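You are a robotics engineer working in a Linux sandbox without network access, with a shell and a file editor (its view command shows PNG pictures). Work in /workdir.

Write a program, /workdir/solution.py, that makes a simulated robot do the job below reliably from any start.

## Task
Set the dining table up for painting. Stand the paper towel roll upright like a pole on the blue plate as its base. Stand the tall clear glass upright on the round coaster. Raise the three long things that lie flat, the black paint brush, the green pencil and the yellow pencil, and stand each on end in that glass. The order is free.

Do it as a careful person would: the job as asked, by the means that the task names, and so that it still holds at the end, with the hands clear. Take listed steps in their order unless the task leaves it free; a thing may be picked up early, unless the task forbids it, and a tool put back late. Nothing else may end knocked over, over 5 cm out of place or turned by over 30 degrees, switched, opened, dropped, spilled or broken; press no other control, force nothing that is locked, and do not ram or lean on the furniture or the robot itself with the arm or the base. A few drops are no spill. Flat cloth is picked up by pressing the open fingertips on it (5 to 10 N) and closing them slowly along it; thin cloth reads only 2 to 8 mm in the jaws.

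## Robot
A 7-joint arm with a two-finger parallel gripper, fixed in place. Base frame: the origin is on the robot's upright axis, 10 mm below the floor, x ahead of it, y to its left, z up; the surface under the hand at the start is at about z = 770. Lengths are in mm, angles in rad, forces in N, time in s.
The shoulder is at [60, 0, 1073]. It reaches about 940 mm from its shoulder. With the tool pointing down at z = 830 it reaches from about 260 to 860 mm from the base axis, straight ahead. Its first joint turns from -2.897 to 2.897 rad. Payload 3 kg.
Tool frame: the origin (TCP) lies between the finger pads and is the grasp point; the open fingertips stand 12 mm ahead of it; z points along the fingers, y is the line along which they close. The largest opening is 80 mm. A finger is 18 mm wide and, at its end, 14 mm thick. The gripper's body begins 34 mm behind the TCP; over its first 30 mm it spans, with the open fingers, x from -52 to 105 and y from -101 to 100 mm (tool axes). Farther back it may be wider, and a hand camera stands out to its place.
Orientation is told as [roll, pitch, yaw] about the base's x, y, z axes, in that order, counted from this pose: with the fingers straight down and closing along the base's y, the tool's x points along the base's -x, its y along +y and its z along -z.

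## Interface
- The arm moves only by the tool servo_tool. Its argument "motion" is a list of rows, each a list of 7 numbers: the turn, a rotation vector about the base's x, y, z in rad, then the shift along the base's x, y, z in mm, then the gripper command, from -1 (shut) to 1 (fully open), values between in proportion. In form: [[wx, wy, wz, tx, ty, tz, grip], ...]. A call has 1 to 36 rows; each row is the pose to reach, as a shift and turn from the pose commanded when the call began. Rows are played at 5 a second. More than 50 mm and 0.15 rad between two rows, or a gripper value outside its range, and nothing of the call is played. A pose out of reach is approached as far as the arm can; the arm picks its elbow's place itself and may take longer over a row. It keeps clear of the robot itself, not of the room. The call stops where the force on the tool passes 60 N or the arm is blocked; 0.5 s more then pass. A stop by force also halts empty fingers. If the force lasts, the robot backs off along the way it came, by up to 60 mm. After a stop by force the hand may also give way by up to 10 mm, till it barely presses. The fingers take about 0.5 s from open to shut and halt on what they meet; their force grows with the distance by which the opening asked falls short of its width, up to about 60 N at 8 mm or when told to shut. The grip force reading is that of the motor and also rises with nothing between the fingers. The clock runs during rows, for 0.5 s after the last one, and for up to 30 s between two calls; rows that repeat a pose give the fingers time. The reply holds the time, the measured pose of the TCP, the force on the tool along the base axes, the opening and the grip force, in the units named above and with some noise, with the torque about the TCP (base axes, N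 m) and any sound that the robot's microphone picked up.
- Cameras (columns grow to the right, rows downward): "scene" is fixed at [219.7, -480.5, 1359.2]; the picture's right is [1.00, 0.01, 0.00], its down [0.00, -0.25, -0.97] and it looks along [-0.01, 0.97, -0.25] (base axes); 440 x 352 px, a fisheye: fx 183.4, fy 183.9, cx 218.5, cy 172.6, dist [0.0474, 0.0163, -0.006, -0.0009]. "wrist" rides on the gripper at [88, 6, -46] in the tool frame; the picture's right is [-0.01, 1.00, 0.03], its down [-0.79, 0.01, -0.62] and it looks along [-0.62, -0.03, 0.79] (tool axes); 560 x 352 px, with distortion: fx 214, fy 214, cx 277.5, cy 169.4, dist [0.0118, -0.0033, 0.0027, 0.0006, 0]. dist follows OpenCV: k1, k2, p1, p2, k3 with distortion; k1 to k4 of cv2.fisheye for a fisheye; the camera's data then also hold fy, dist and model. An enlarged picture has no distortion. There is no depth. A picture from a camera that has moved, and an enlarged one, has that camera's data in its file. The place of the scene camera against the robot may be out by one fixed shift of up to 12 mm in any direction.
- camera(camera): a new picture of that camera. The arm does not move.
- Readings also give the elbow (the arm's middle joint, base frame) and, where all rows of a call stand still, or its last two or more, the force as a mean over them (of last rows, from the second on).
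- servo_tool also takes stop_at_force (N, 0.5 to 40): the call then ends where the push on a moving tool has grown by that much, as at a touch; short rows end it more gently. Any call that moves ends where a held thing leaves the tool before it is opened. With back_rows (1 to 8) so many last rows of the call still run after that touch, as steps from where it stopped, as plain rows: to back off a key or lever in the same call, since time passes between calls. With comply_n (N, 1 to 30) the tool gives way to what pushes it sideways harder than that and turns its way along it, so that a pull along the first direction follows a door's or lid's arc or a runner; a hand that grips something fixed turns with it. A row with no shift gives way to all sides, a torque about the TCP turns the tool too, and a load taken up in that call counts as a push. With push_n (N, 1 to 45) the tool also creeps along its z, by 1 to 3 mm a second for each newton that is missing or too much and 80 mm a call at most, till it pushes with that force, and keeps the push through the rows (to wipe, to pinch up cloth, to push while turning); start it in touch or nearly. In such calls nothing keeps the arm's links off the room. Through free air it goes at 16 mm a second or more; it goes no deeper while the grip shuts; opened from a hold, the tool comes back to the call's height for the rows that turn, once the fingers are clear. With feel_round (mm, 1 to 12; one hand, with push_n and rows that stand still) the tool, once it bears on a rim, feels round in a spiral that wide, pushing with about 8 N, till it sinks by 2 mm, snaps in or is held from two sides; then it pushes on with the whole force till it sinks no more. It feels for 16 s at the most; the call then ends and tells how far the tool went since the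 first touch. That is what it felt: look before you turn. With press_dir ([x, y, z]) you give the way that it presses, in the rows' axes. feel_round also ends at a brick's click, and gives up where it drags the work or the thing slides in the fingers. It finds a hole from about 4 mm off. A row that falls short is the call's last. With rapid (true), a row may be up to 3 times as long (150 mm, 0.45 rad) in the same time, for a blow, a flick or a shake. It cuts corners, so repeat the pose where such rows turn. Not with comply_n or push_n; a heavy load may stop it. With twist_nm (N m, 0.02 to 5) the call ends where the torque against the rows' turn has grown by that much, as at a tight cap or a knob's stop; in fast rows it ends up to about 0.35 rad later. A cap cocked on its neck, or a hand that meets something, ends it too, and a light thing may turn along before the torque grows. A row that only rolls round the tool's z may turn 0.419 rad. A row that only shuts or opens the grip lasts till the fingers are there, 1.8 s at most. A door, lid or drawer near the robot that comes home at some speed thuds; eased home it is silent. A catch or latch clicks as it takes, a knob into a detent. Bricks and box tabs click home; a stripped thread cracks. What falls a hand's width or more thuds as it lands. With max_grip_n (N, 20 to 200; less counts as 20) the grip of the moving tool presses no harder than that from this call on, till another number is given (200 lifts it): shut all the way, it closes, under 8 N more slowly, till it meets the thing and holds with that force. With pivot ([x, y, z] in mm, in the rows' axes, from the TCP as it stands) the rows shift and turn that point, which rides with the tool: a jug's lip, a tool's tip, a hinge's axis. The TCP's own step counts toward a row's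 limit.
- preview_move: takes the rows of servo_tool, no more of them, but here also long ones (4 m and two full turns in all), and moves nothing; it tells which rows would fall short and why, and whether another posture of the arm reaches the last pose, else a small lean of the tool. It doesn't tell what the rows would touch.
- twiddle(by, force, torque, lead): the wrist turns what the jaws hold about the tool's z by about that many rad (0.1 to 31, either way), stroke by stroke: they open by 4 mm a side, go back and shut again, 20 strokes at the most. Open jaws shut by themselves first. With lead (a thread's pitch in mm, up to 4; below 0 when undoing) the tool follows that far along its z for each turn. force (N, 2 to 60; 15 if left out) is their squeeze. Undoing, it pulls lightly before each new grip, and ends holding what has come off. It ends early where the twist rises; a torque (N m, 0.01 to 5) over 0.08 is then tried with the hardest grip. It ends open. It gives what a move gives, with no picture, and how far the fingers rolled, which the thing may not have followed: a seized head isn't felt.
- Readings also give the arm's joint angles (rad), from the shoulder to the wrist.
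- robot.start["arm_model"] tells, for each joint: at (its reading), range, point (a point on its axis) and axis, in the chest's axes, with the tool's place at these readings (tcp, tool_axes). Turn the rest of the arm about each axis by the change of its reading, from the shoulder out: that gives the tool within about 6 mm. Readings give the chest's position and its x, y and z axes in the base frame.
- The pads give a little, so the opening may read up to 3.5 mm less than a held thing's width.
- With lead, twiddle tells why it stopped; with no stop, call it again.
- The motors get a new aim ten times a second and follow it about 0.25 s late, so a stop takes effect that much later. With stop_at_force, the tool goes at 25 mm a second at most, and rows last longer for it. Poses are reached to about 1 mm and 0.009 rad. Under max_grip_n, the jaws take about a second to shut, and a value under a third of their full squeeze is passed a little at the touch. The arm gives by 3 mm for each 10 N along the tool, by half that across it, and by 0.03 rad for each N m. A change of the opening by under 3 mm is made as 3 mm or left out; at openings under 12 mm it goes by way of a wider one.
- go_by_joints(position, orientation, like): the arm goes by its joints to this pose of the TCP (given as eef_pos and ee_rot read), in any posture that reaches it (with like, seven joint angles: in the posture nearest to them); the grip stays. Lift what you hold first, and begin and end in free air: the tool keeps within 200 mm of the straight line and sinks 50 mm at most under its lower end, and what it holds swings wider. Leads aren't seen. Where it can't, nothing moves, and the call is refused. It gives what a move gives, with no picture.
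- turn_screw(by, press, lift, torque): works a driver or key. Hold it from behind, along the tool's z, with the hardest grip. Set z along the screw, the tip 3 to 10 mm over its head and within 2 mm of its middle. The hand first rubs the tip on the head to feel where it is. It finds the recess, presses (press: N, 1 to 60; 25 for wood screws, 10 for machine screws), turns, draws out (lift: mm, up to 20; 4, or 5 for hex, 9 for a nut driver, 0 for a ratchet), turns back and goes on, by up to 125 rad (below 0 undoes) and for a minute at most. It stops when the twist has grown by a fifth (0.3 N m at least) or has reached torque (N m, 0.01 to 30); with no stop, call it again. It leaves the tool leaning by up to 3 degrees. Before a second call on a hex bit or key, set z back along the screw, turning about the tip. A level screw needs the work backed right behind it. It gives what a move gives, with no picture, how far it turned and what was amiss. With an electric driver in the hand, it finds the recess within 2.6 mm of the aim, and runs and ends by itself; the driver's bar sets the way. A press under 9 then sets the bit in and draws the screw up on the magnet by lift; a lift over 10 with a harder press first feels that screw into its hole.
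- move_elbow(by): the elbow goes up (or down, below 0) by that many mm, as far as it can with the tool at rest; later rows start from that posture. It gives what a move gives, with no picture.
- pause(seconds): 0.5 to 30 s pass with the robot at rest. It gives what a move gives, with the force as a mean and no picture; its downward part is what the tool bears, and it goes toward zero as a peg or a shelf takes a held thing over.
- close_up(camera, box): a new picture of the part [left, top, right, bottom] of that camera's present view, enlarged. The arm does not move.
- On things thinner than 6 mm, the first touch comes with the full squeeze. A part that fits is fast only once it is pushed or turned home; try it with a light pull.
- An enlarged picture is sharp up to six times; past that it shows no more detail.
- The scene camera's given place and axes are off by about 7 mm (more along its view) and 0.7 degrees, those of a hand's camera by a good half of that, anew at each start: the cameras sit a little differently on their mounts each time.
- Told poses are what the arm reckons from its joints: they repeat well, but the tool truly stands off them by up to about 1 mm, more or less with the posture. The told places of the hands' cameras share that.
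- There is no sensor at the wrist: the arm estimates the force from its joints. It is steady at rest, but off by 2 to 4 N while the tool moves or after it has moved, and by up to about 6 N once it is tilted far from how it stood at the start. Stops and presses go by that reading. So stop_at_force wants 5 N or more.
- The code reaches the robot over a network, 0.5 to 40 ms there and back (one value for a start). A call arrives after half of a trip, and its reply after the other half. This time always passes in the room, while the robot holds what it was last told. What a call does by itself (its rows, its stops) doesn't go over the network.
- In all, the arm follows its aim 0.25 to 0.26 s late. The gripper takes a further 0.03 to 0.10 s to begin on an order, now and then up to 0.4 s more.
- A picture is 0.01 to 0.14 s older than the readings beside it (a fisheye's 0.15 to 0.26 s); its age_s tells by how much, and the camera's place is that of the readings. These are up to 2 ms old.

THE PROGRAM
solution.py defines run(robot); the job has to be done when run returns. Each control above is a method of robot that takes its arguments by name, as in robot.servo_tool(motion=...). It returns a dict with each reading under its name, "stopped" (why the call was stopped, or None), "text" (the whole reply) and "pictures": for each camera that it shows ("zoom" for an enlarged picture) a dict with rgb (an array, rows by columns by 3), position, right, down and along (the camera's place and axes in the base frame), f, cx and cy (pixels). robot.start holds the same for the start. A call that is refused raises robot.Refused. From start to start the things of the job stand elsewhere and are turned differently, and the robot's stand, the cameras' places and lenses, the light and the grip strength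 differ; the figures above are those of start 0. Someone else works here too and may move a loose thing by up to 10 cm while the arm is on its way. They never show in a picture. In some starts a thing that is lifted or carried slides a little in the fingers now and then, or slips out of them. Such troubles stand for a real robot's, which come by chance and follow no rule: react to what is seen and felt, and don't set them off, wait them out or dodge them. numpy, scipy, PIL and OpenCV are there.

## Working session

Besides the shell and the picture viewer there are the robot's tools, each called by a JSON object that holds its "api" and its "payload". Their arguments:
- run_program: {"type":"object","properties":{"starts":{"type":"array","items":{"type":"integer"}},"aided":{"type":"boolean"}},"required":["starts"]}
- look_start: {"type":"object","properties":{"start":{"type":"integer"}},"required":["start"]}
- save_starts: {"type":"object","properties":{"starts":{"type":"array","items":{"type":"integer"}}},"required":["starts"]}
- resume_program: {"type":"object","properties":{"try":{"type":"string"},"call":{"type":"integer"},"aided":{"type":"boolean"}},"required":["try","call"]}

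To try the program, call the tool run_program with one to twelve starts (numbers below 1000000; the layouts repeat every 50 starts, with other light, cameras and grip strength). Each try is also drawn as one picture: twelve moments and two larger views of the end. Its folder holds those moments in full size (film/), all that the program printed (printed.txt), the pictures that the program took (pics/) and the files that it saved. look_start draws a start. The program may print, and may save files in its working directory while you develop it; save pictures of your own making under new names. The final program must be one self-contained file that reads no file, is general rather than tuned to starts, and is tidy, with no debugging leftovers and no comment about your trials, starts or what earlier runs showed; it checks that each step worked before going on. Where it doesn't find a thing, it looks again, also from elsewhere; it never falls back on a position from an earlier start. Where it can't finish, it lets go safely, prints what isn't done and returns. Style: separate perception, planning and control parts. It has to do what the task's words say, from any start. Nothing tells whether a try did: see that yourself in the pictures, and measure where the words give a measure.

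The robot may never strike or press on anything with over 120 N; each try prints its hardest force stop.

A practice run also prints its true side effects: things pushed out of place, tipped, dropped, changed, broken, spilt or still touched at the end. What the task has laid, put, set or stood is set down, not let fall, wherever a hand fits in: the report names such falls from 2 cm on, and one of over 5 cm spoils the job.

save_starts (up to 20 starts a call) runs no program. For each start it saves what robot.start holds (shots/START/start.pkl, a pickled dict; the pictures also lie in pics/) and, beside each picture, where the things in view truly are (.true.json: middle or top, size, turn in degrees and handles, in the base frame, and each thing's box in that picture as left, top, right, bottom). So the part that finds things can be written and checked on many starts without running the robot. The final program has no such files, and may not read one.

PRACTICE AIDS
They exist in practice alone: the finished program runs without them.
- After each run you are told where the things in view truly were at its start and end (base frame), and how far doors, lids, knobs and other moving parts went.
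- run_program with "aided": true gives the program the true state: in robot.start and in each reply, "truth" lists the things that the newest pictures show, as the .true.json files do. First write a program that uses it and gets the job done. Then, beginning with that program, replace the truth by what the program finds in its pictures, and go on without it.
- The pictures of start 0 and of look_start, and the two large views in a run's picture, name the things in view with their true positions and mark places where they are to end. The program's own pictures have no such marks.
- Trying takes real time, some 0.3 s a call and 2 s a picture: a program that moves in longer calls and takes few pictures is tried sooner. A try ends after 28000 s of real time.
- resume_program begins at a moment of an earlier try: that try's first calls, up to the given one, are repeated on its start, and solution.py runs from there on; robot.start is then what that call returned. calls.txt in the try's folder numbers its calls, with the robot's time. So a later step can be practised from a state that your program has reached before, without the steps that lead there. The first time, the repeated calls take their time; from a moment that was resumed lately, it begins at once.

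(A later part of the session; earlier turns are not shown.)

```bash
cd /workdir && cat src/5_job.py
```

```text
# ======================================================================================
# The job
# ======================================================================================

OVERVIEW_STEP = 0.6     # the angle between two views from near the robot outwards
# Further views of the table, as arguments of Planner.cross_view; the first three cover most.
CROSS_VIEWS = [(-0.35, 640, -np.pi / 2, 0.45), (0.0, 700, 0.0, 0.75), (0.35, 640, np.pi / 2, 0.45),
               (0.6, 780, 0.0, 0.9), (0.0, 420, np.pi, 0.45), (-0.6, 780, 0.0, 0.9),
               (-0.9, 520, 0.0, 0.6), (0.9, 520, 0.0, 0.6)]
HELD_WIDTH = {ROLL: (46, 64), GLASS: (65, 74), BRUSH: (45, 56), GREEN: (3, 10), YELLOW: (3, 10)}
TRIES, ROUNDS = 6, 3


class Scout:
    """Carries the camera about and keeps what is known of the table up to date."""

    def __init__(self, arm, eyes, planner, world):
        self.arm, self.eyes, self.planner, self.world = arm, eyes, planner, world

    # ---- taking views --------------------------------------------------------------------

    def _past_hand(self, view):
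        solids, load = hand_solids(self.arm.width), self.arm.load
        if len(load):
            corners = np.array(list(itertools.product((-1.5, 1.5), repeat=3)))
            solids.append((load[:, None, :3] + load[:, None, 3:] * corners).reshape(-1, 3))
        return view.without([self.arm.pose.to_base(solid) for solid in solids])

    def wide_views(self):
        return [self._past_hand(view) for view in self.eyes.quarters()]

    def view_of(self, name, spare=35.0):
        """An enlarged view of a thing's known place, from where the camera is."""
        world = self.world
        points = world.top_of(name) + circle(RADIUS.get(name, 100.0) + spare)
        if name == GLASS:
            points = np.vstack([points, world.solid_of(GLASS, 20.0)])
        return self._past_hand(self.eyes.aimed_at(self.arm.pose, points))

    def look_at(self, name, near=(), slanted=False, unlike=()):
        """Goes where a thing's known place is seen well, and otherwise than in the views
        `unlike`, if it can be with a posture like those in `near`."""
        self.arm.travel(self.world, self.planner.viewpoints(
            self.world, name, [self.arm.joints, *near], self.arm.load, slanted,
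            [view.pose.p for view in unlike]))
        return self.view_of(name)

    def _views_from(self, moves):
        try:
            self.arm.travel(self.world, moves)
        except Trouble:
            return []
        return self.wide_views()

    def _overviews(self, direction):
        return self._views_from(self.planner.overview(self.world, direction, self.arm.joints))

    def _cross_views(self, place):
        return self._views_from(self.planner.cross_view(self.world, *place, self.arm.joints))

    # ---- the table -----------------------------------------------------------------------

    def _calibrate(self, views, table, doubt):
        result = calibrate(views, table, doubt)
        if result is None:
            raise Trouble("the table was not found")
        spots, self.eyes.correction = result
        self.world.table = spots[0, 2]
        self.world.outline = cv2.convexHull(np.float32(spots[:, :2]))
        self.world.wood = np.median(colours_at(views, spots), 0)

    def _felt_table(self):
        """The table's height by touch, or None."""
        arm, world = self.arm, self.world
        moves = self.planner.table_touches(world, arm.joints)
        for _ in range(3):
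            above, touch = arm.travel(world, moves).poses
            height = arm.touch_down(touch, 18.0)
            arm.move(above)
            if height is not None and height < 12.0:
                return world.table + height - TOUCH_LEAD
            moves = [move for move in moves if distance(move.poses[0].p, above.p) > 100]
        return None

    def _look_round(self):
        """Views from near the robot outwards, on to either side as far as the table goes."""
        start, views = bearing(self.arm.pose.p), []
        side = 1 if start > 0 else -1
        for step in (2, 1, 0, -1, -2):
            views += self._overviews(start / 2 + side * step * OVERVIEW_STEP)
        self._calibrate(views, ROUGH_TABLE, 15.0)
        for side, step in itertools.product((-side, side), (3, 4)):
            direction = start / 2 + side * step * OVERVIEW_STEP
            short = min(side * (direction - bearing(corner)) for corner in self.world.outline[:, 0])
            if short < 0.7 * OVERVIEW_STEP and abs(direction) < 2.4:
                views += self._overviews(direction)
                self._calibrate(views, ROUGH_TABLE, 15.0)
        return views

    def survey(self):
        """Finds the table, how the camera truly sits, and the things."""
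        world, views = self.world, self._look_round()
        for place in CROSS_VIEWS[:3]:
            views += self._cross_views(place)
        self._calibrate(views, ROUGH_TABLE, 15.0)
        for name in (ROLL, GLASS, PLATE, COASTER, *STICKS):
            thing = find_on_table(views, world, name)
            if thing:
                world.things[name] = thing
            if not thing or name in BASE_OF:
                attempt(self.locate, name)
        table = self._felt_table()
        if table is not None:
            self._calibrate(views, table, 0.3)

    # ---- finding things ------------------------------------------------------------------

    def _found_near(self, name, near, slanted):
        """Looks at and round a thing's supposed place; True if its exact place was found."""
        world, misses = self.world, []
        for _ in range(5):
            last = world.things[name]
            view = self.look_at(name, near, slanted, misses)
            thing = find_near([view], world, name, 110.0)
            if thing and distance(thing.xy, last.xy) < 25.0:
                if name in PENCILS:     # glare may hide a part of its paint in one view
                    views = [view, self.look_at(name, unlike=[view])]
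                    thing = find_near(views, world, name, 40.0) or thing
                world.things[name] = thing
                return True
            thing = thing or find_near(self.wide_views(), world, name, 200.0) or last
            world.things[name] = thing
            if distance(thing.xy, last.xy) < 25.0:
                misses.append(view)
            if len(misses) == 3:
                break
        return False

    def _likely_places(self, name):
        """Where a thing was last, and then where more and more views of the table show it."""
        world, views, tried = self.world, [], []
        if name in world.things:
            yield world.things[name]
        for count, place in enumerate(CROSS_VIEWS):
            views += self._cross_views(place)
            thing = views and find_on_table(views, world, name, 80.0 + 20.0 * count)
            if thing and all(distance(thing.xy, other.xy) > 25.0 for other in tried):
                tried.append(thing)
                yield thing

    def _found(self, name, near=(), slanted=False):
        for thing in self._likely_places(name):
            self.world.things[name] = thing
            try:
                if self._found_near(name, near, slanted):
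                    return True
            except NoWay:
                print(f"{name}: its supposed place can't be looked at")
            del self.world.things[name]
        return False

    def locate(self, name, near=(), slanted=False):
        if not self._found(name, near, slanted):
            raise Trouble(f"the {name} was not found")

    def confirm(self, name):
        if not still_there(self.view_of(name), self.world, name):
            raise Trouble(f"the {name} is no longer where it was")

    def confirm_base(self, name):
        """Makes sure that the base of the carried roll or glass isn't seen in another place."""
        base = BASE_OF[name]
        thing = find_near([self.view_of(base, 110.0)], self.world, base, 130.0)
        if thing and distance(thing.xy, self.world.things[base].xy) > 9.0:
            self.world.things[base] = thing
            raise Trouble(f"the {base} is no longer where it was")

    def roll_is_lifted(self, by):
        """Whether there is any sign of the roll's core that much over where it should be."""
        lifted = replace(self.world, table=self.world.table + by)
        fit, _ = search([self.view_of(ROLL)], lifted, ROLL, lifted.things[ROLL].xy, 14.0)
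        return fit > 0.4 * GOOD_FIT

    # ---- judging the result --------------------------------------------------------------

    def stands_on_base(self, name):
        """Looks at the roll or the glass and at its base."""
        self.locate(BASE_OF[name], slanted=self.world.overlaps_base(name))
        self.locate(name)
        return self.world.is_centred(name)

    def seen_in_glass(self, names):
        """Looks into the glass from several sides for some sticks and returns those that it
        saw there.  Notes how the sticks in it stand."""
        world, views, seen = self.world, [], set()
        while GLASS in world.things and len(views) < 4 and not seen >= set(names):
            views.append(self.look_at(GLASS, slanted=True, unlike=views))
            for name in {*names, *world.standing} if len(views) > 1 else ():
                fit, ends = search_in_glass(views[-2:], world, name)
                if fit > IN_GLASS_FIT:
                    world.standing[name] = ends
                    seen.add(name)
        return seen & set(names)

    def stands_in_glass(self, name):
        """A stick that was felt to bear on the glass's floor may be hidden by the others, so it
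        counts unless it turns up on the table.  One that was lost has to be seen."""
        was_put_in = name in self.world.standing
        if was_put_in and self.seen_in_glass([name]):
            return True
        if self._found(name):
            self.world.standing.pop(name, None)
            self.world.lifted.discard(name)
            return False
        if was_put_in or (name in self.world.lifted and self.seen_in_glass([name])):
            return True
        raise Trouble(f"the {name} was not found")


def attempt(step, *arguments):
    """The result of a step, or None after trouble, which is printed."""
    try:
        return step(*arguments)
    except Trouble as trouble:
        print(*arguments, trouble, sep=": ")
        return None


class Job:
    """Moves the things, checks each step and tries again where one went wrong."""

    def __init__(self, robot):
        eyes = Eyes(robot)
        self.world = World(ROUGH_TABLE)
        self.planner = Planner(Kinematics(robot.start), eyes.mount)
        self.arm = Arm(robot, self.planner)
        self.scout = Scout(self.arm, eyes, self.planner, self.world)
        self.hold = None        # the grasp by which a thing has been lifted
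        self.leeway = {ROLL: 5.0, GLASS: 8.0}       # how early each may touch its base
        self.rounds_left = ROUNDS

    # ---- gripping and letting go ---------------------------------------------------------

    def _approach(self, name, pick):
        self.arm.open_to(OPENING[name])
        self.arm.travel(self.world, [pick])
        self.scout.confirm(name)

    def _check_width(self, least, most):
        if not least < self.arm.width < most:
            raise Trouble(f"the fingers stand {self.arm.width:.0f} mm apart")

    def _release(self, name):
        """Lets go in two stages, so that the thing settles between the fingers."""
        width = self.arm.width
        for more in (6.0, 14.0):
            self.arm.open_to(min(width + more, OPENING[name]))
        self.hold, self.arm.load = None, NO_LOAD
        if name == ROLL:
            self._leave_core()

    def _leave_core(self):
        """Draws the finger out of the roll's core; if it is wedged there, rocks it free."""
        arm, standing, rise = self.arm, self.arm.aim, 30.0
        for _ in range(TRIES):
            arm.follow(standing.raised(rise), speed=60.0)
            if not self.scout.roll_is_lifted(rise):
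                return
            arm.touch_down(standing, 0.0)
            pulling = standing.raised(4.0)
            arm.follow(pulling, *self.planner.rockings(self.world, pulling, arm.joints), speed=60.0)
        raise Trouble("it hangs on the finger")

    def _withdraw(self):
        self.arm.follow(self.arm.aim.raised(STICK_HOVER), speed=60.0)
        self.arm.open_to(80.0)

    def recover(self, name):
        """Sets what is still held on the bare table and takes the hand out of the way."""
        arm = self.arm
        if self.hold and arm.holds_something():
            attempt(self._lay_aside if name in STICKS else self._carry_aside, name)
        if arm.holds_something():
            if self.hold:
                arm.touch_down(arm.aim, arm.aim.p[2] - self.world.table)
            self._release(name)
        self.hold, arm.load = None, NO_LOAD
        self._withdraw()

    # ---- the roll and the glass ----------------------------------------------------------

    def _take_column(self, name, pick):
        self._approach(name, pick)
        met = self.arm.touch_down(pick.poses[-1], 0.0)
        if met is not None and met > 4.0:
            raise Trouble("the fingers met something on their way down")
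        if name == GLASS:
            self.scout.confirm(name)
        self.arm.grip(35.0)
        self._check_width(*HELD_WIDTH[name])
        self.hold = pick

    def _note_column(self, name):
        top = self.arm.pose.to_base(held_column(name, self.hold.tilt, self.hold.side))
        self.world.things[name] = Thing(top[:2])

    def _carry_column(self, name, goals, higher=0.0):
        """Brings the held roll or glass over the first of the goals to which there is a way, and
        returns the pose in which it should bear there."""
        arm, world = self.arm, self.world
        carries = (self.planner.column_carry(world, name, goal, self.hold, arm.aim, arm.joints)
                   for goal in goals)
        carry = next(filter(None, carries), None)
        if not carry:
            raise Trouble("there is no way to carry it")
        lifted, *way = (pose.raised(higher) for pose in carry.poses[:-1])
        try:
            arm.move(lifted, speed=50.0)
            self._check_width(*HELD_WIDTH[name])
            arm.carry(way)
            self._check_width(*HELD_WIDTH[name])
        finally:
            self._note_column(name)
        return carry.poses[-1]

    def _carry_aside(self, name):
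        """Brings the roll or glass, which may hang lower than planned, over the bare table."""
        world, here = self.world, self.world.things[name].xy
        if Obstacles(world, without=[name]).column_gap(here[None], RADIUS[name]) < 3.0:
            self._carry_column(name, self.planner.free_spots(world, name, here)[:12], CLEARANCE)
        else:
            self.arm.move(self.arm.aim.raised(5.0))

    def _fetch_roll(self):
        """Brings a roll that is too far away to be gripped a little nearer."""
        arm = self.arm
        move = self.planner.roll_tipping(self.world, arm.joints)
        if not move:
            raise Trouble("it is out of the hand's reach")
        _, hook, tipped, lifted, stood = move.poses
        self._approach(ROLL, move)
        arm.feel(hook.raised(10.0), hook)
        if arm.pose.p[2] > hook.p[2] + 7.0:
            raise Trouble("the fingertip did not get into its core")
        arm.feel(tipped, force=15.0)
        arm.grip(35.0)
        self._check_width(*HELD_WIDTH[ROLL])
        self.hold = move
        arm.move(arm.aim.raised(10.0), lifted, speed=30.0)
        self._note_column(ROLL)
        arm.touch_down(stood, 10.0)
        self._release(ROLL)
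        self._withdraw()

    def move_column(self, name):
        """Takes the roll or the glass onto its base, or else to a better place."""
        world = self.world
        step = self.planner.column_step(world, name, self.arm.joints)
        if not step and name == ROLL:
            self._fetch_roll()
            return
        if not step or (name == GLASS and world.standing):
            raise Trouble("no grasp brings it onto its base")
        pick, goal = step
        self._take_column(name, pick)
        end = self._carry_column(name, [goal])
        onto_base = world.overlaps_base(name)
        if onto_base:
            self.scout.confirm_base(name)
        height = self.arm.touch_down(end, 10.0)
        self._check_width(*HELD_WIDTH[name])
        if height is None or (onto_base and not -4.0 < height < self.leeway[name]):
            self.leeway[name] += 3.0
            raise Trouble("it does not bear where it should")
        self._release(name)
        self._withdraw()

    # ---- the long things -----------------------------------------------------------------

    def _fingers_to_table(self, pose):
        height = self.arm.touch_down(pose, 8.0)
        if height is None or height > 4.5:
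            raise Trouble("the fingers did not come down on the table")
        self.arm.move(self.arm.aim.raised(0.4))

    def _take_stick(self, name, pick):
        arm, world = self.arm, self.world
        self._approach(name, pick)
        self._fingers_to_table(pick.poses[-1])
        arm.grip(50.0)
        least, most = HELD_WIDTH[name]
        limits = least if pick.back == HOLD_FROM_MIDDLE[name] else 3.0, most
        self._check_width(*limits)
        end_for_end = turn([0, 0, world.things[name].heading - pick.heading])
        held = held_stick(name, pick.tilt, pick.back).carrying(Pose(np.zeros(3), end_for_end))
        self.hold, arm.load = pick, stick_balls(name, held)
        arm.move(pick.poses[0])
        self._check_width(*limits)
        del world.things[name]
        world.lifted.add(name)

    def _lay_stick(self, name, moves):
        move = self.arm.travel(self.world, moves)
        self.arm.touch_down(move.poses[-1], 8.0)
        self._release(name)
        middle = move.poses[-1].p + move.back * level(move.heading)
        self.world.things[name] = Thing(middle[:2], move.heading)
        self._withdraw()

    def _lay_aside(self, name):
        self.arm.follow(self.arm.aim.raised(STICK_HOVER))
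        self._lay_stick(name, self.planner.ways_down(self.world, name, self.hold, self.arm.joints))

    def shift_stick(self, name, final):
        """Lays a hemmed-in stick where it can be picked up in the world `final`, or draws one
        that is out of reach nearer."""
        shift = self.planner.stick_shift(self.world, final, name, self.arm.joints)
        if shift:
            self._take_stick(name, shift[0])
            self._lay_stick(name, shift[1:])
        else:
            self._rake(name)
        self.scout.locate(name)

    def _rake(self, name):
        arm, world = self.arm, self.world
        rake = self.planner.rake(world, name, arm.joints)
        if not rake:
            raise Trouble("it is out of the hand's reach")
        _, down, drawn = rake.poses
        self._approach(name, rake)
        self._fingers_to_table(down)
        arm.feel(arm.aim.raised(1.0), arm.aim.shifted(drawn.p - down.p + UP), force=12.0)
        last = world.things[name]
        world.things[name] = Thing(last.xy + (arm.pose.p - down.p)[:2], last.heading)
        self._withdraw()

    def make_room(self, name):
        """Moves a stick away from where the roll or the glass would hem it in."""
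        def final():
            return self.world.with_placed(ROLL).with_placed(GLASS).with_upright(GREEN)

        def stays_free():
            return self.planner.stick_pick(final(), name, self.arm.joints)

        if name not in self.world.things or not stays_free():
            self.scout.locate(name)
            if not stays_free():
                self.shift_stick(name, final())

    def _glass_is_ready(self):
        """The sticks wait for the glass as long as it may still get onto the coaster."""
        world = self.world
        return GLASS in world.things and bool(world.is_centred(GLASS) or world.standing
                                              or not self.rounds_left)

    def _insert(self, name):
        """Lowers the held stick into the glass and lets go once it stands on its floor."""
        arm, world = self.arm, self.world
        moves = self.planner.insertions(world, name, self.hold.tilt)
        self.scout.locate(GLASS, [move.joints for move in moves[:1]])
        if not self._glass_is_ready():
            raise Trouble("the glass is no longer on the coaster")
        moves = self.planner.insertions(world, name, self.hold.tilt, [arm.joints])
        for _ in range(3):
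            move = arm.travel(world, moves)
            above, _, end, away = move.poses
            height = arm.touch_down(end, 10.0)
            self._check_width(*HELD_WIDTH[name])
            if height is not None and -6.0 < height < 17.0:
                arm.move(arm.aim.raised(0.5))
                self._release(name)
                world.standing = world.with_upright(name).standing
                arm.move(arm.aim.shifted(away.p - end.p), speed=60.0)
                self._withdraw()
                return
            arm.move(above)
            if height is None or height < 0.0:
                break
            moves = [other for other in moves if other is not move]
        raise Trouble("it did not come down on the glass's floor")

    def move_stick(self, name):
        """Takes a stick into the glass, or else to a better place."""
        pick = self.planner.stick_pick(self.world, name, self.arm.joints)
        if pick:
            self._take_stick(name, pick)
            self._insert(name)
        else:
            self.shift_stick(name, self.world)

    # ---- the whole -----------------------------------------------------------------------

    def _carefully(self, step, name):
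        """Runs a step that touches things; True if it went through."""
        try:
            step(name)
        except Trouble as trouble:
            print(f"{name}: {trouble}")
            attempt(self.recover, name)
            return False
        return True

    def achieve(self, name):
        """Moves a thing till it is seen to stand where it should or isn't found."""
        stands, move = ((self.scout.stands_in_glass, self.move_stick) if name in STICKS
                        else (self.scout.stands_on_base, self.move_column))
        for tries in range(TRIES + 1):
            if name in STICKS and not self._glass_is_ready():
                return
            done = attempt(stands, name)
            if done or done is None or tries == TRIES:
                return
            self._carefully(move, name)

    def undone(self):
        """What does not stand where it should, after a new look at everything."""
        scout, put_in = self.scout, list(self.world.standing)
        done = {name for name in BASE_OF if attempt(scout.stands_on_base, name)}
        done |= attempt(scout.seen_in_glass, put_in) or set()
        done |= {name for name in put_in
                 if name not in done and attempt(scout.stands_in_glass, name)}
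        return [name for name in (ROLL, GLASS, *STICKS) if name not in done]

    def work(self):
        """Does the job and returns the things that it could not bring to their places."""
        todo = [ROLL, GLASS, *STICKS]
        attempt(self.scout.survey)
        if self.world.outline is None:
            return todo
        if set(RADIUS) <= set(self.world.things):
            for name in STICKS:
                any(self._carefully(self.make_room, name) for _ in range(TRIES))
        while todo and self.rounds_left:
            self.rounds_left -= 1
            for name in todo:
                self.achieve(name)
            todo = self.undone()
        return todo


def run(robot):
    undone = Job(robot).work()
    print("Not in place: " + ", ".join(undone) if undone else "The table is set up for painting.")
```

```bash
cd /workdir && cat src/3_planning.py | head -c 29500
```

```text
# ======================================================================================
# Planning
# ======================================================================================

HEADROOM = 800.0        # the arm stays this near the table top, under the lamp
HEADINGS = np.arange(24) * np.pi / 12
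NO_LOAD = np.zeros((0, 4))
OPENING = {ROLL: 76.0, GLASS: 80.0, BRUSH: 72.0, GREEN: 26.0, YELLOW: 26.0}
# The brush is held so high that the fingers stay over the tops of the pencils in the glass.
HOLD_FROM_MIDDLE = {BRUSH: 78.0, GREEN: 68.0, YELLOW: 68.0}
STICK_TILTS = (0.1, 0.3, 0.5, 0.7)
STICK_HOVER = 60.0
CLEARANCE = 15.0        # under the carried roll or glass: a drop from there doesn't topple it
LOW = 30.0              # they are carried over lower things and round taller ones
# For tilts of the hand: how deep under the top of the roll or glass the TCP can be, and how far
# short of its axis.
COLUMN_HOLDS = {ROLL: [(0.0, 16, 0), (0.35, 12, 0), (0.6, 7, 0), (1.0, -6, 12)],
                GLASS: [(0.0, 20, 0), (0.35, 17, 0), (0.6, 11, 0), (0.8, 7, 0), (1.0, 14, 8)]}
FIRM_TILTS = {ROLL: (0.0, 0.15, 0.3, 0.42), GLASS: (0.1, 0.3, 0.45, 0.6)}
SHALLOW_TILTS = {ROLL: (0.52, 0.6), GLASS: (0.8, 1.0)}


class Kinematics:
    """Forward and inverse kinematics of the arm, for many postures at once."""

    def __init__(self, start):
        model = start["arm_model"]
        chest, origin = np.array(start["chest axes"]).T, np.array(start["chest position"])
        self.zero = np.array(model["at"])
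        self.low, self.high = np.array(model["range"]).T
        self.low[1] = max(self.low[1], -1.0)     # the elbow stays off the mast behind it
        self.low[3] = max(self.low[3], 0.55)     # and is never quite stretched
        self.high[3] = min(self.high[3], 2.82)   # or quite folded
        self.points = np.array(model["point"]) @ chest.T + origin
        axes = np.array(model["axis"]) @ chest.T
        self.axes = axes / np.linalg.norm(axes, axis=1, keepdims=True)
        self.tcp = chest @ np.array(model["tcp"]) + origin
        self.tool = Rotation.from_matrix(chest @ np.array(model["tool_axes"]).T).as_matrix()
        self.skew = np.array([np.cross(np.eye(3), axis) for axis in self.axes])

    def forward(self, joints):
        """TCPs, tool axes, and a point on and the direction of each joint's axis."""
        angles = (np.atleast_2d(joints) - self.zero)[:, :, None, None]
        R, t = np.tile(np.eye(3), (len(angles), 1, 1)), np.zeros((len(angles), 3))
        points, axes = [], []
        for i, K in enumerate(self.skew):
            points.append(R @ self.points[i] + t)
            axes.append(R @ self.axes[i])
            R = R @ (np.eye(3) + np.sin(angles[:, i]) * K + (1 - np.cos(angles[:, i])) * (K @ K))
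            t = points[-1] - R @ self.points[i]
        return R @ self.tcp + t, R @ self.tool, np.stack(points, 1), np.stack(axes, 1)

    def pose(self, joints):
        p, R, _, _ = self.forward(joints)
        return Pose(p[0], R[0])

    def inverse(self, p, R, joints, rounds, relax=0):
        """Postures for the poses, from the seeds `joints`, and whether they reach them.
        In the first `relax` rounds the spare freedom moves towards an easy posture."""
        q = np.array(np.atleast_2d(joints), float)
        for done in range(rounds + 1):
            tcp, tool, points, axes = self.forward(q)
            error = np.concatenate([(p - tcp) / 500, turn_between(tool, R)], 1)
            if done == rounds:
                break
            Jt = np.concatenate([np.cross(axes, tcp[:, None] - points) / 500, axes], 2)
            J = Jt.transpose(0, 2, 1)
            pull = np.zeros_like(q)
            if done < relax:
                pull = np.clip(0.03 / (q - self.low) ** 2 - 0.03 / (self.high - q) ** 2, -.3, .3)
                pull[:, 2] -= 0.3 * q[:, 2]
            wanted = error[..., None] - J @ pull[..., None]
            step = pull + (Jt @ np.linalg.solve(J @ Jt + 5e-4 * np.eye(6), wanted))[..., 0]
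            step *= 0.4 / np.maximum(np.abs(step).max(1, keepdims=True), 0.4)
            q = np.clip(q + step, self.low + 0.07, self.high - 0.07)
        return q, np.linalg.norm(error, axis=1) < 2e-3

    def strain(self, q):
        """How awkward postures are."""
        margin = np.minimum(q - self.low, self.high - q)
        return ((0.12 / np.maximum(margin, 0.02)).sum(-1)
                + 0.3 * np.abs(q[..., 2]) + 0.1 * np.abs(q[..., 4]))


def hand_balls(opening):
    """Balls (x, y, z, radius in the tool frame) that fill out the hand and the wrist."""
    balls = [(0, y, -53, 20) for y in np.linspace(-84, 84, 7)]
    balls += [(0, y, -80, 29) for y in np.linspace(-76, 76, 5)]
    for side in (-1, 1):
        balls += [(0, side * (opening / 2 + 7), 3, 10), (0, side * (opening / 2 + 17), -22, 12),
                  (-8, side * 90, -44, 12), (8, side * 90, -44, 12),
                  (-41, side * 12, -57, 15), (-41, side * 12, -74, 15), (0, side * 65, -118, 28)]
    balls += [(93, 0, -61, 25), (55, 0, -82, 13)]
    balls += [(0, 0, -130, 48), (0, 0, -180, 50), (0, 0, -228, 50)]
    return np.array(balls, float)


def stick_balls(name, pose):
    """Balls that fill out a stick with that pose."""
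    radius = HEIGHT[name] / 2
    along = np.linspace(-1, 1, 17) * (LENGTH[name] / 2 - radius)
    rows = [0 * along]
    if name == BRUSH:
        rows += [side * (np.interp(along, *BRUSH_OUTLINE.T) - radius) for side in (-1, 1)]
    centres = np.vstack([np.column_stack([along, across, 0 * along]) for across in rows])
    return np.column_stack([pose.to_base(centres), np.full(len(centres), radius)])


class Obstacles:
    """The room round the arm: the table top, the headroom and upright columns for the things.
    A tall thing that has not been found yet may stand anywhere."""

    def __init__(self, world, without=()):
        self.table, self.ceiling = world.table, world.table + HEADROOM
        self.floor = world.table + max(HEIGHT[name] * (name not in world.things)
                                       for name in (ROLL, GLASS))
        columns = [(SHOULDER[0], SHOULDER[1], 110.0, SHOULDER[2] + 60)]
        for name, thing in world.things.items():
            if name in without:
                continue
            top = world.top_of(name)
            if name == BRUSH:
                columns += [(*(top + s * level(thing.heading))[:2],
                             np.interp(s, *BRUSH_OUTLINE.T) + 2, top[2])
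                            for s in np.linspace(-100, 100, 13)]
            elif name in PENCILS:
                columns += [(*(top + s * level(thing.heading))[:2], 5.0, top[2])
                            for s in np.linspace(-82, 82, 15)]
            else:
                columns.append((*top[:2], RADIUS[name] + 1, top[2] + 4 * (name == PLATE)))
            if name == GLASS:
                floor = world.foot_of(GLASS)[2] + GLASS_FLOOR
                columns += [(*thing.xy, SPREAD[stick], floor + LENGTH[stick])
                            for stick in world.standing]
        self.columns = np.array(columns)

    def gap_to_things(self, centres, radii, columns=None):
        """Least gap of each set of balls (sets x balls x 3)."""
        x, y, radius, top = (self.columns if columns is None else columns).T
        across = np.hypot(centres[..., 0, None] - x, centres[..., 1, None] - y) - radius
        above = centres[..., 2, None] - top
        gaps = (np.hypot(np.maximum(across, 0), np.maximum(above, 0))
                + np.minimum(np.maximum(across, above), 0))
        return (gaps.min(-1) - radii).min(-1)

    def gap_to_room(self, centres, radii):
        z = centres[..., 2]
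        return (np.minimum(z - self.floor, self.ceiling - z) - radii).min(-1)

    def hand_gap(self, p, R, balls, near_table=False):
        centres = balls[:, :3] @ np.swapaxes(R, -1, -2) + p[:, None]
        gap = self.gap_to_things(centres, balls[:, 3])
        return gap if near_table else np.minimum(gap, self.gap_to_room(centres, balls[:, 3]))

    def arm_gap(self, points, axes):
        elbow, wrist, along, across = points[:, 3], points[:, 5], axes[:, 4], axes[:, 5]
        centres = np.stack([elbow, wrist - 290 * along, wrist - 200 * along,
                            wrist - 110 * along + 55 * across, wrist + 70 * across, wrist], 1)
        radii = np.array([105.0, 80.0, 75.0, 60.0, 62.0, 62.0])
        gap = self.gap_to_room(centres, radii)
        if len(self.columns) > 1:
            gap = np.minimum(gap, self.gap_to_things(centres, radii, self.columns[1:]))
        return gap

    def _sideways(self, places, radius):
        """Gaps of an upright column at some places to all the others, and their heights."""
        x, y, other, top = self.columns.T
        return np.hypot(places[:, :1] - x, places[:, 1:] - y) - other - radius, top - self.table

    def column_gap(self, places, radius, taller_than=0.0):
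        gaps, heights = self._sideways(places, radius)
        return gaps[:, heights > taller_than].min()

    def hurdles(self, places, radius):
        """How much a carried column has to rise at some places to get over the low things."""
        gaps, heights = self._sideways(places, radius)
        slopes = heights + 3.0 - 1.5 * np.maximum(gaps - 15.0, 0.0)
        return slopes.max(1, where=heights < LOW, initial=0.0)

    def hidden(self, eye, targets):
        """For each target, whether a thing stands between it and the eye."""
        rays = targets[:, None] + np.linspace(0.1, 1, 16)[:, None] * (eye - targets)[:, None]
        return self.gap_to_things(rays, 0.0) < 0


@dataclass
class Move:
    """Straight legs through `poses`; `joints` is the posture at the first of them."""
    poses: list
    cost: float = 0.0
    heading: float = 0.0
    tilt: float = 0.0
    side: int = 0
    back: float = 0.0
    joints: np.ndarray = None


def crowding(gap, roomy=35.0):
    """Cost of passing something by the gap."""
    return np.where(gap < 3.0, np.inf, 4.0 * np.clip(1 - gap / roomy, 0, 1) ** 2)


def stacked(poses):
    return np.array([pose.p for pose in poses]), np.array([pose.R for pose in poses])


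def stick_grasp(table, middle, heading, tilt, back):
    """The hand astride a lying stick, `back` from its middle, the fingertips on the table."""
    rise = 12.0 * np.cos(tilt) + 9.0 * np.sin(tilt)
    return Pose(at_height(middle, table + rise) - back * level(heading), hand_axes(heading, tilt))


def held_stick(name, tilt, back):
    """A grasped stick in the tool frame; its own x runs along it, away from the fingers."""
    tool = stick_grasp(0.0, (0.0, 0.0), 0.0, tilt, back)
    return Pose(tool.to_own(HEIGHT[name] / 2 * UP), tool.R.T)


def held_column(name, tilt, side):
    """The middle of the grasped roll's or glass's top, in the tool frame."""
    tilts, depths, shorts = np.transpose(COLUMN_HOLDS[name])
    return np.array([np.interp(tilt, tilts, shorts), -48.5 * side,
                     np.interp(tilt, tilts, depths)]) @ hand_axes(0.0, tilt)


def column_grasp(name, top, heading, tilt, side):
    """The hand on the roll's wall, one finger in its core, or across the glass's rim."""
    R = hand_axes(heading, tilt)
    return Pose(top - R @ held_column(name, tilt, side), R)


class Planner:
    """Chooses grasps, viewpoints and ways that the arm reaches without touching anything."""

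    def __init__(self, kinematics, camera_mount):
        self.kin = kinematics
        self.mount = camera_mount
        self.random = np.random.default_rng(0)

    # ---- judging moves -------------------------------------------------------------------

    def ranked(self, moves, obstacles, balls, near=(), near_table=False):
        """The moves that can be made, with their postures, the cheapest first."""
        if not moves:
            return []
        stages = [stacked([move.poses[k] for move in moves]) for k in range(len(moves[0].poses))]
        gap = np.min([obstacles.hand_gap(p, R, balls, near_table) for p, R in stages], 0)
        cost = np.array([move.cost for move in moves]) + crowding(gap)
        p, R = stages[-1]
        in_reach = np.linalg.norm(p - 210 * R[:, :, 2] - SHOULDER, axis=1) < 810
        seeds = np.array([(0, 0.3, 0, 1.8, q5, 0.9, q7)
                          for q5 in (-1.3, 0, 1.3) for q7 in (-2.6, 0.8)])
        owner = np.repeat(np.flatnonzero(in_reach & np.isfinite(cost)), len(seeds))
        if not len(owner):
            return []
        q = np.tile(seeds, (len(owner) // len(seeds), 1))
        q[:, 0] = [bearing(place) for place in p[owner]]
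        worst = np.zeros(len(q))
        for k, (p, R) in enumerate(reversed(stages)):
            q, reached = self.kin.inverse(p[owner], R[owner], q, *((8, 0) if k else (36, 26)))
            _, _, points, axes = self.kin.forward(q)
            here = self.kin.strain(q) + crowding(obstacles.arm_gap(points, axes))
            worst = np.maximum(worst, np.where(reached, here, np.inf))
        total = cost[owner] + worst
        for posture in near:
            total += 0.12 * np.abs(q - posture).max(1)
        best = {}
        for i in np.argsort(total):
            if np.isfinite(total[i]) and owner[i] not in best:
                best[owner[i]] = replace(moves[owner[i]], cost=float(total[i]), joints=q[i])
        return list(best.values())

    def tracked(self, joints, poses, obstacles):
        """Posture after straight legs through the poses, or None if the arm can't follow."""
        q = np.atleast_2d(joints)
        for pose in steps_along(poses, 40.0, 0.2):
            q, reached = self.kin.inverse(pose.p, pose.R, q, 6)
            _, _, points, axes = self.kin.forward(q)
            if not reached[0] or obstacles.arm_gap(points, axes)[0] < 0:
                return None
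        return q[0]

    # ---- ways through free air -----------------------------------------------------------

    def _gaps(self, postures, obstacles, balls):
        p, R, points, axes = self.kin.forward(postures)
        return np.minimum(obstacles.hand_gap(p, R, balls), obstacles.arm_gap(points, axes))

    def _detours(self, joints):
        """Postures above the given one, and with the arm drawn in."""
        pose = self.kin.pose(joints)
        inwards = np.sign(480 - distance(pose.p, SHOULDER)) * level(bearing(pose.p))
        places = np.array([pose.p + up * UP + back * inwards for up, back in
                           ((40, 0), (100, 0), (180, 40), (60, 120), (280, 120))])
        q, _ = self.kin.inverse(places, pose.R, np.tile(joints, (len(places), 1)), 10)
        folded = np.array([bearing(pose.p), -0.2, 0, 2.0, 0, 1.2, joints[6]])
        return [*q, folded, np.concatenate([folded[:4], joints[4:]]),
                joints - [0, 0.3, 0, 0.2, 0, 0, 0]]

    def way(self, start, goal, obstacles, balls):
        """Postures that lead from start to goal, joined by straight lines in joint space."""
        nodes = np.array([start, goal, *self._detours(start), *self._detours(goal)])
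        for margin, extra in ((50.0, 0), (35.0, 18), (20.0, 0), (8.0, 18)):
            scattered = nodes[:extra] + self.random.normal(0, 0.3, (extra, 7))
            nodes = np.vstack([nodes, scattered])
            nodes[2:] = np.clip(nodes[2:], self.kin.low + 0.1, self.kin.high - 0.1)
            path = self._shortest(nodes, margin, obstacles, balls)
            if path:
                return [q for a, b in zip(path, path[1:])
                        for q in self._short_hops(nodes[a], nodes[b])]
        return None

    def _shortest(self, nodes, margin, obstacles, balls):
        """Numbers of the nodes on the shortest way from node 0 to node 1 that keeps the margin
        (or, near those two, the gap that they have)."""
        at_node = self._gaps(nodes, obstacles, balls)
        usable = {1, *np.flatnonzero(at_node > margin)}
        needed = np.minimum(margin, at_node - 3)
        queue = [(0.0, [0])]
        while queue:
            length, path = heapq.heappop(queue)
            here = path[-1]
            if len(path) > 1:
                if here not in usable:
                    continue
                before = path[-2]
                count = int(np.abs(nodes[here] - nodes[before]).max() / 0.03) + 3
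                gaps = self._gaps(np.linspace(nodes[before], nodes[here], count), obstacles, balls)
                if (gaps < np.interp(np.linspace(0, 1, count), [0, 0.4, 0.6, 1],
                                     [needed[before], margin, margin, needed[here]])).any():
                    continue
            if here == 1:
                return path
            usable.discard(here)
            for other in usable:
                hop = 0.7 + np.linalg.norm(nodes[other] - nodes[here])
                heapq.heappush(queue, (length + hop, path + [other]))
        return None

    def _short_hops(self, a, b):
        """Cuts a joint move into hops in which the TCP keeps near the straight line."""
        p = self.kin.forward(np.linspace(a, b, 15))[0]
        bulge = np.linalg.norm(p - np.linspace(p[0], p[-1], 15), axis=1).max()
        if bulge < 160 and p[:, 2].min() > min(p[0, 2], p[-1, 2]) - 35:
            return [b]
        return self._short_hops(a, (a + b) / 2) + self._short_hops((a + b) / 2, b)

    # ---- bare places ---------------------------------------------------------------------

    def _bare_places(self, world, obstacles, room, length=0.0):
        """Places within easy reach that have `room` round a line pointing away from the robot."""
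        along = np.linspace(-0.45, 0.45, 7) * length
        for out, angle in itertools.product(range(420, 790, 60), np.linspace(-2.6, 2.6, 53)):
            covered = SHOULDER[:2] + np.outer(out + along, level(angle)[:2])
            if (min(map(world.inside_table, covered)) > room
                    and obstacles.column_gap(covered, room) > 0):
                yield Thing(covered.mean(0), angle)

    def free_spots(self, world, name, near):
        """The thing on bare places of the table, the nearest to `near` first."""
        spots = self._bare_places(world, Obstacles(world, without=[name]),
                                  RADIUS.get(name, 35.0) + 20.0, LENGTH.get(name, 0.0))
        return sorted(spots, key=lambda spot: distance(spot.xy, near))

    def table_touches(self, world, joints):
        """Ways to set the fingertips on the bare table, well away from all things."""
        obstacles = Obstacles(world)
        moves = []
        for spot in self._bare_places(world, obstacles, 50.0):
            touch = stick_grasp(world.table, spot.xy, spot.heading + np.pi, 0.1, 0.0)
            room = obstacles.column_gap(spot.xy[None], 0.0)
            moves.append(Move([touch.raised(STICK_HOVER), touch],
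                              abs(distance(spot.xy, SHOULDER) - 540) / 200 - min(room, 160) / 50))
        return self.ranked(moves, obstacles, hand_balls(80), [joints], near_table=True)

    # ---- viewpoints ----------------------------------------------------------------------

    def view_pose(self, target, heading, tilt, reach, aside=0.0):
        """The pose from which the camera sees the target `reach` away, `aside` off its axis."""
        ray = self.mount.R @ np.array([np.sin(aside), -0.1, np.cos(aside)])
        R = hand_axes(heading, tilt)
        return Pose(target - R @ (self.mount.p + reach * ray / np.linalg.norm(ray)), R)

    def overview(self, world, direction, joints):
        """High views from near the robot outwards."""
        place = at_height(SHOULDER + 400 * level(direction), world.table + 450)
        moves = [Move([Pose(place, hand_axes(direction + np.pi, 0.2))])]
        return self.ranked(moves, Obstacles(world), hand_balls(80), [joints])

    def cross_view(self, world, aside, out, heading, tilt, joints):
        """High views of the table, `aside` of its middle's direction and about `out` from the
        shoulder, with the hand turned against that direction by about `heading`."""
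        direction = world.table_bearing() + aside
        moves = []
        for nearer, off, lean in itertools.product((0, 80), (-0.3, 0, 0.3), (-0.2, 0, 0.2)):
            target = at_height(SHOULDER + (out - nearer) * level(direction), world.table)
            pose = self.view_pose(target, direction + heading + off, tilt + lean, 500)
            moves.append(Move([pose], nearer / 100 + abs(off) + 3 * abs(lean)))
        return self.ranked(moves, Obstacles(world), hand_balls(80), [joints])

    def viewpoints(self, world, name, near, load, slanted, unlike):
        """Clear views of a thing's top, slanted or from as steeply above as may be, and from
        other sides than the camera places `unlike`."""
        screens = Obstacles(world, without=set(world.things) - {ROLL, GLASS} | {name})
        target = world.top_of(name)
        rim = circle(RADIUS.get(name, 100.0), 12)
        reach = 330.0 if name not in BASE_OF else 260.0 if slanted else 210.0
        moves = []
        for heading, tilt, aside, farther in itertools.product(
                HEADINGS[::2], (-0.15, 0.0) if slanted else (-0.15, 0.15, 0.45, 0.7),
                (-0.5, 0.5) if len(load) else (0.0,), (1.0, 1.35)):
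            pose = self.view_pose(target, heading, tilt, reach * farther, aside)
            eye = pose.to_base(self.mount.p)
            slant = 0.0 if slanted else np.arctan2(distance(eye, target), eye[2] - target[2])
            cost = 2.0 * slant ** 2 + 2.0 * (farther - 1)
            cost += 6.0 * np.sqrt(screens.hidden(eye, target + rim).mean())
            cost += sum(6.0 * max(0.0, 1 - distance(eye, old) / (0.7 * reach)) for old in unlike)
            moves.append(Move([pose], cost))
        balls = np.vstack([hand_balls(80), load]) + [0, 0, 0, 30]
        return self.ranked(moves, Obstacles(world), balls, near)

    # ---- the roll and the glass ----------------------------------------------------------

    def column_moves(self, world, name, thing, holds, hover, near=()):
        """Ways down onto the roll or glass standing as `thing`, for holds (tilt, side)."""
        top = world.with_thing(name, thing).top_of(name)
        easiest = 0.15 if name == ROLL else 0.3
        moves = []
        for heading, (tilt, side) in itertools.product(HEADINGS, holds):
            grasp = column_grasp(name, top, heading, tilt, side)
            moves.append(Move([grasp.raised(hover), grasp], 4.0 * (tilt - easiest) ** 2,
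                              heading, tilt, side))
        return self.ranked(moves, Obstacles(world, without=[name]),
                           hand_balls(OPENING[name]), near)

    def column_step(self, world, name, joints):
        """A grasp of the roll or glass and where to carry it, or None.  If it stands partly
        on its base or can't be gripped firmly where it is, it is set on a bare place first."""
        goal, firm = world.things[BASE_OF[name]], FIRM_TILTS[name]
        pick = not world.overlaps_base(name) and self.column_pick(world, name, goal, firm, joints)
        if pick:
            return pick, goal
        for spot in self.free_spots(world, name, world.things[name].xy)[:24:3]:
            if self.column_pick(world.with_thing(name, spot), name, goal, firm, joints):
                pick = self.column_pick(world, name, spot, firm + SHALLOW_TILTS[name], joints)
                if pick:
                    return pick, spot
        pick = self.column_pick(world, name, goal, firm + SHALLOW_TILTS[name], joints)
        return pick and (pick, goal)

    def column_pick(self, world, name, goal, tilts, joints):
        """A grasp of the roll or glass from which it can be carried to `goal`, or None."""
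        holds = list(itertools.product(tilts, (-1, 1) if name == ROLL else (0,)))
        picks = self.column_moves(world, name, world.things[name], holds, 65.0, [joints])
        places = self.column_moves(world, name, goal, holds, 50.0)
        pairs = sorted(((pick.cost + place.cost + 0.4 * abs(pick.joints[6] - place.joints[6]), i)
                        for i, pick in enumerate(picks) for place in places
                        if (pick.tilt, pick.side) == (place.tilt, place.side)))
        for i in list(dict.fromkeys(i for _, i in pairs))[:8]:
            pick = picks[i]
            held = self.tracked(pick.joints, pick.poses, Obstacles(world, without=[name]))
            if held is None:
                continue
            carry = self.column_carry(world, name, goal, pick, pick.poses[-1], held)
            if carry:
                return replace(pick, cost=pick.cost + carry.cost)
        return None

    def column_carry(self, world, name, goal, hold, start, joints):
        """A low way for the held roll or glass, if it can be over bare table, from just lifted
        to set down at `goal`; or None."""
        obstacles = Obstacles(world, without=[name])
        clutter = Obstacles(world, without=[name, BASE_OF[name]])
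        balls, radius = hand_balls(OPENING[name]), RADIUS[name]
        seat = world.with_thing(name, goal).foot_of(name)[2] - world.table
        best = None
        for route in self._routes(world, name, goal, hold, start):
            if best and route.cost >= best.cost:
                break
            end = route.poses[-1]
            p, R = stacked([start, *steps_along(route.poses, 15.0, 0.1)])
            column = (p + R @ held_column(name, hold.tilt, hold.side))[:, :2]
            p[:, 2] = end.p[2] - seat + CLEARANCE + obstacles.hurdles(column, radius)
            cost = float(route.cost + 0.01 * clutter.hurdles(column, radius).sum()
                         + crowding(obstacles.hand_gap(p, R, balls).min())
                         + crowding(obstacles.column_gap(column, radius, LOW) + 2))
            poses = list(map(Pose, p, R))
            if (cost < (best.cost if best else np.inf)
                    and self.tracked(joints, [start, *poses[::2]], obstacles) is not None):
                best = replace(route, poses=[*poses, end], cost=cost)
        return best

    def _routes(self, world, name, goal, hold, start):
        """Two straight legs that take the held roll or glass to `goal`, the cheapest first."""
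        held = held_column(name, hold.tilt, hold.side)
        origin = start.to_base(held)
        middle = (origin + at_height(goal.xy, origin[2])) / 2
        vias = middle + np.vstack([circle(0, 1), *(circle(r, 12) for r in (60, 130, 210, 300))])
        routes = []
        for place in self.column_moves(world, name, goal, [(hold.tilt, hold.side)], 50.0)[:12]:
            end = place.poses[-1]
            swing = turn_between(start.R, end.R)
            halfway = turn(swing / 2) @ start.R
            for via in vias:
                detour = distance(origin, via) + distance(via, goal.xy) - distance(origin, goal.xy)
                routes.append(Move([start, Pose(via - halfway @ held, halfway), end],
                                   place.cost + 0.4 * np.linalg.norm(swing) + detour / 150))
        return sorted(routes, key=lambda route: route.cost)

    def roll_tipping(self, world, joints):
        """For a roll too far away to be gripped, a way to hook a fingertip into its core, tip it
        towards the robot till the fingers fit round its wall, and stand it up there; or None."""
        obstacles, top = Obstacles(world, without=[ROLL]), world.top_of(ROLL)
        moves = []
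        for side, aside, nearer in itertools.product((-1, 1), (-0.4, 0.0, 0.4), (70.0, 100.0)):
            out, heading = level(bearing(top) + aside), bearing(top) + 0.85 * side
            hook = column_grasp(ROLL, top, bearing(top) + 0.5 * side, 1.0, side)
            grasp = Pose(column_grasp(ROLL, top, heading, 1.0, side).p - 6.0 * UP,
                         hand_axes(heading, 0.3))
            edge = world.foot_of(ROLL) - RADIUS[ROLL] * out
            tipped = Pose(edge, turn(0.23 * np.cross(out, UP))).carrying(grasp.shifted(-edge))
            stood = grasp.shifted(-nearer * out)
            room = obstacles.column_gap((top - nearer * out)[None, :2], RADIUS[ROLL])
            moves.append(Move([hook.raised(50), hook, tipped, stood.raised(12), stood],
                              abs(aside) + float(crowding(room)), heading, 0.3, side))
        moves = self.ranked(moves, obstacles, hand_balls(OPENING[ROLL]), [joints])
        return moves[0] if moves else None

    def rockings(self, world, pose, joints):
        """Other tilts that the hand can take on the spot, with a finger in the roll's core."""
        tilt, obstacles = np.arcsin(pose.R[2, 0]), Obstacles(world, without=[ROLL])
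        rocked = [Pose(pose.p, pose.R @ turn([0, other - tilt, 0])) for other in (0.3, 0.15, 0.0)]
        return [other for other in rocked
                if self.tracked(joints, [pose, other], obstacles) is not None]

    # ---- the long things -----------------------------------------------------------------

    def _stick_grasps(self, world, name, thing, holds, near=()):
        """Ways down onto a stick lying as `thing`, for holds (flip, tilt, way back from its
        middle); the fingers lean along the stick."""
        moves = []
        for flip, tilt, back in holds:
            heading = thing.heading + flip
            grasp = stick_grasp(world.table, thing.xy, heading, tilt, back)
            moves.append(Move([grasp.raised(STICK_HOVER), grasp.raised(35), grasp],
                              2.0 * (tilt - 0.4) ** 2, heading, tilt, back=back))
        return self.ranked(moves, Obstacles(world, without=[name]), hand_balls(OPENING[name]),
                           nea
```

```bash
cd /workdir && cat src/3_planning.py | tail -c +29400; cat dev/d.sh; for r in 038_start491 038_start496 037_start476 037_start482; do echo == $r; cat runs/$r/printed.txt | head -20; done
```

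```text
ed(moves, Obstacles(world, without=[name]), hand_balls(OPENING[name]),
                           near, near_table=True)

    def _insertion_costs(self, world, name):
        """For each tilt of the grasp, what it costs to bring the stick into the glass."""
        return {tilt: min((move.cost for move in self.insertions(world, name, tilt)),
                          default=np.inf) for tilt in STICK_TILTS}

    def stick_pick(self, world, name, joints, then=None):
        """A grasp near the end that will be the top and that suits the glass, or None."""
        then = then or self._insertion_costs(world, name)
        flips = (0.0,) if name == BRUSH else (0.0, np.pi)
        holds = itertools.product(flips, [tilt for tilt in then if np.isfinite(then[tilt])],
                                  [HOLD_FROM_MIDDLE[name]])
        picks = [replace(pick, cost=pick.cost + then[pick.tilt])
                 for pick in self._stick_grasps(world, name, world.things[name], holds, [joints])]
        return min(picks, key=lambda move: move.cost, default=None)

    def stick_shift(self, world, final, name, joints):
        """A grasp anywhere along a hemmed-in stick and a way to lay it down where it can be
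        picked up in the world `final`; or None."""
        backs = (-80.0, -50.0, 50.0, 80.0) if name == BRUSH else (-60.0, -30.0, 0.0, 30.0, 60.0)
        thing = world.things[name]
        grasps = self._stick_grasps(world, name, thing,
                                    itertools.product((0.0, np.pi), STICK_TILTS, backs), [joints])
        if not grasps:
            return None
        grasp = min(grasps, key=lambda move: move.cost + abs(move.back) / 100)
        hold = (grasp.heading - thing.heading, grasp.tilt, grasp.back)
        then = self._insertion_costs(final, name)
        for laid in self.free_spots(world, name, thing.xy)[:40]:
            pick = self.stick_pick(final.with_thing(name, laid), name, joints, then)
            downs = pick and self._stick_grasps(world, name, laid, [hold], [grasp.joints])
            if downs and pick.cost < min(then.values()) + 2.5 and downs[0].cost < 3:
                return grasp, downs[0]
        return None

    def ways_down(self, world, name, hold, joints):
        """Ways to lay a held stick on the bare table."""
        spots = self.free_spots(world, name, self.kin.pose(joints).p)[:20:2]
        moves = [move for spot in spots for move in
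                 self._stick_grasps(world, name, spot, [(0.0, hold.tilt, hold.back)], [joints])]
        return sorted(moves, key=lambda move: move.cost)

    def rake(self, world, name, joints):
        """A way to draw a stick that lies crosswise out of reach nearer, or None."""
        thing = world.things[name]
        heading = min((thing.heading + np.pi / 2, thing.heading - np.pi / 2),
                      key=lambda angle: abs(wrapped(angle - bearing(thing.xy))))
        beyond = 45.0 if name == BRUSH else 17.0
        moves = []
        for tilt, along, pull in itertools.product((0.25, 0.45, 0.65, 0.85), (-55.0, 0.0, 55.0),
                                                   (70.0, 110.0)):
            spot = thing.xy + along * level(thing.heading)[:2]
            down = stick_grasp(world.table, spot, heading, tilt, -beyond)
            drawn = down.shifted(-pull * level(heading))
            if distance(down.p, SHOULDER) > 700 and world.inside_table(drawn.p) > beyond + 50:
                moves.append(Move([down.raised(STICK_HOVER), down, drawn],
                                  4.0 * tilt + (abs(along) - pull) / 100, heading, tilt))
        moves = self.ranked(moves, Obstacles(world, without=[name]), hand_balls(OPENING[name]),
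                            [joints], near_table=True)
        return moves[0] if moves else None

    def insertions(self, world, name, tilt, near=()):
        """Ways to lower a stick, grasped with `tilt`, onto the glass's floor: high over it,
        at its rim, at its floor, and drawn back.  A pencil is stood against the wall, in line
        with the hand, which leaves the middle free for the flat brush."""
        held = held_stick(name, tilt, HOLD_FROM_MIDDLE[name])
        tip = held.to_base([LENGTH[name] / 2, 0, 0])
        if name == BRUSH:
            lines = [(0.0, 0.0, 0.0, 0.0), (0.0, 9.0, 4.0, 0.3), (np.pi, 9.0, 4.0, 0.3)]
        else:
            lines = [(side + off, 15.0, 26.0, 0.5 * abs(off) + 0.4 * (side == 0))
                     for side in (0.0, np.pi) for off in (-0.7, 0.0, 0.7)]
        moves = []
        for heading in HEADINGS:
            options = []
            for side, low, high, cost in lines:
                out = level(heading + side)
                lean = (high - low) / (HEIGHT[GLASS] - GLASS_FLOOR)
                R = turn(lean * np.cross(UP, out)) @ hand_axes(heading, tilt - np.pi / 2)
                end = Pose(world.foot_of(GLASS) + GLASS_FLOOR * UP + low * out - R @ tip, R)
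                cost += self._tightness(world, name, end, stick_balls(name, held))
                options.append(Move([end.raised(205), end.raised(140), end,
                                     end.shifted(-75 * R[:, 2])], cost, heading, tilt))
            moves += sorted(options, key=lambda move: move.cost)[:2]
        return self.ranked(moves, Obstacles(world, without=[GLASS]),
                           hand_balls(OPENING[name]), near)

    def _tightness(self, world, name, end, load):
        """Cost of how near the hand comes to the glass, and the hand and its load to what
        stands in it, on the way straight down to `end`."""
        glass = Obstacles(replace(world, things={GLASS: world.things[GLASS]}, standing={}))
        hand = hand_balls(60 if name == BRUSH else 15)
        cost = crowding(glass.gap_to_things(end.to_base(hand[:, :3]), hand[:, 3]), roomy=12.0)
        for other, ends in world.standing.items():
            columns = np.insert(world.foot_of(GLASS) + np.linspace(*ends, 16), 2,
                                20.0 if other == BRUSH else 4.0, axis=1)
            for balls in (hand, load):
                gap = glass.gap_to_things(end.to_base(balls[:, :3]), balls[:, 3], columns)
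                cost += 0.15 * np.clip(6.0 - gap, 0.0, 20.0)
        return float(cost)


#!/bin/bash
# d.sh RUN from to [exclude-regex]
awk -v a=$2 -v b=$3 '$1>=a && $1<=b' /workdir/runs/$1/dbg.txt | grep -v "travel.*look_at\|travel.*_views_from\|^[0-9]* calib\|confirm True\|_take_column None\|${4:-XXXX}" | sed 's/search //; s/towel //g; s/<find_near//; s/<find_on_table/:T/; s/ h0)/)/; s/ f0.0//; s/<_carefully.*//; s/<<dictcomp>//; s/search_in_glass/IN/; s/ pencil//g; s/<seen_in_glass//; s/, /,/g' | tr '\n' ';'; echo
== 038_start491
towel roll: the towel roll is no longer where it was
brush: the arm was stopped: stopped in row 4: the held thing left the tool; the commanded pose is now the measured one
The table is set up for painting.
== 038_start496
brush: the arm was stopped: stopped in row 4: the held thing left the tool; the commanded pose is now the measured one
brush: the arm was stopped: stopped in row 4: the held thing left the tool; the commanded pose is now the measured one
The table is set up for painting.
== 037_start476
brush: the arm was stopped: stopped in row 4: the held thing left the tool; the commanded pose is now the measured one
REFUSED go_by_joints it found no way there; nothing moved
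The table is set up for painting.
== 037_start482
brush: the arm was stopped: stopped in row 4: the held thing left the tool; the commanded pose is now the measured one
The table is set up for painting.
```

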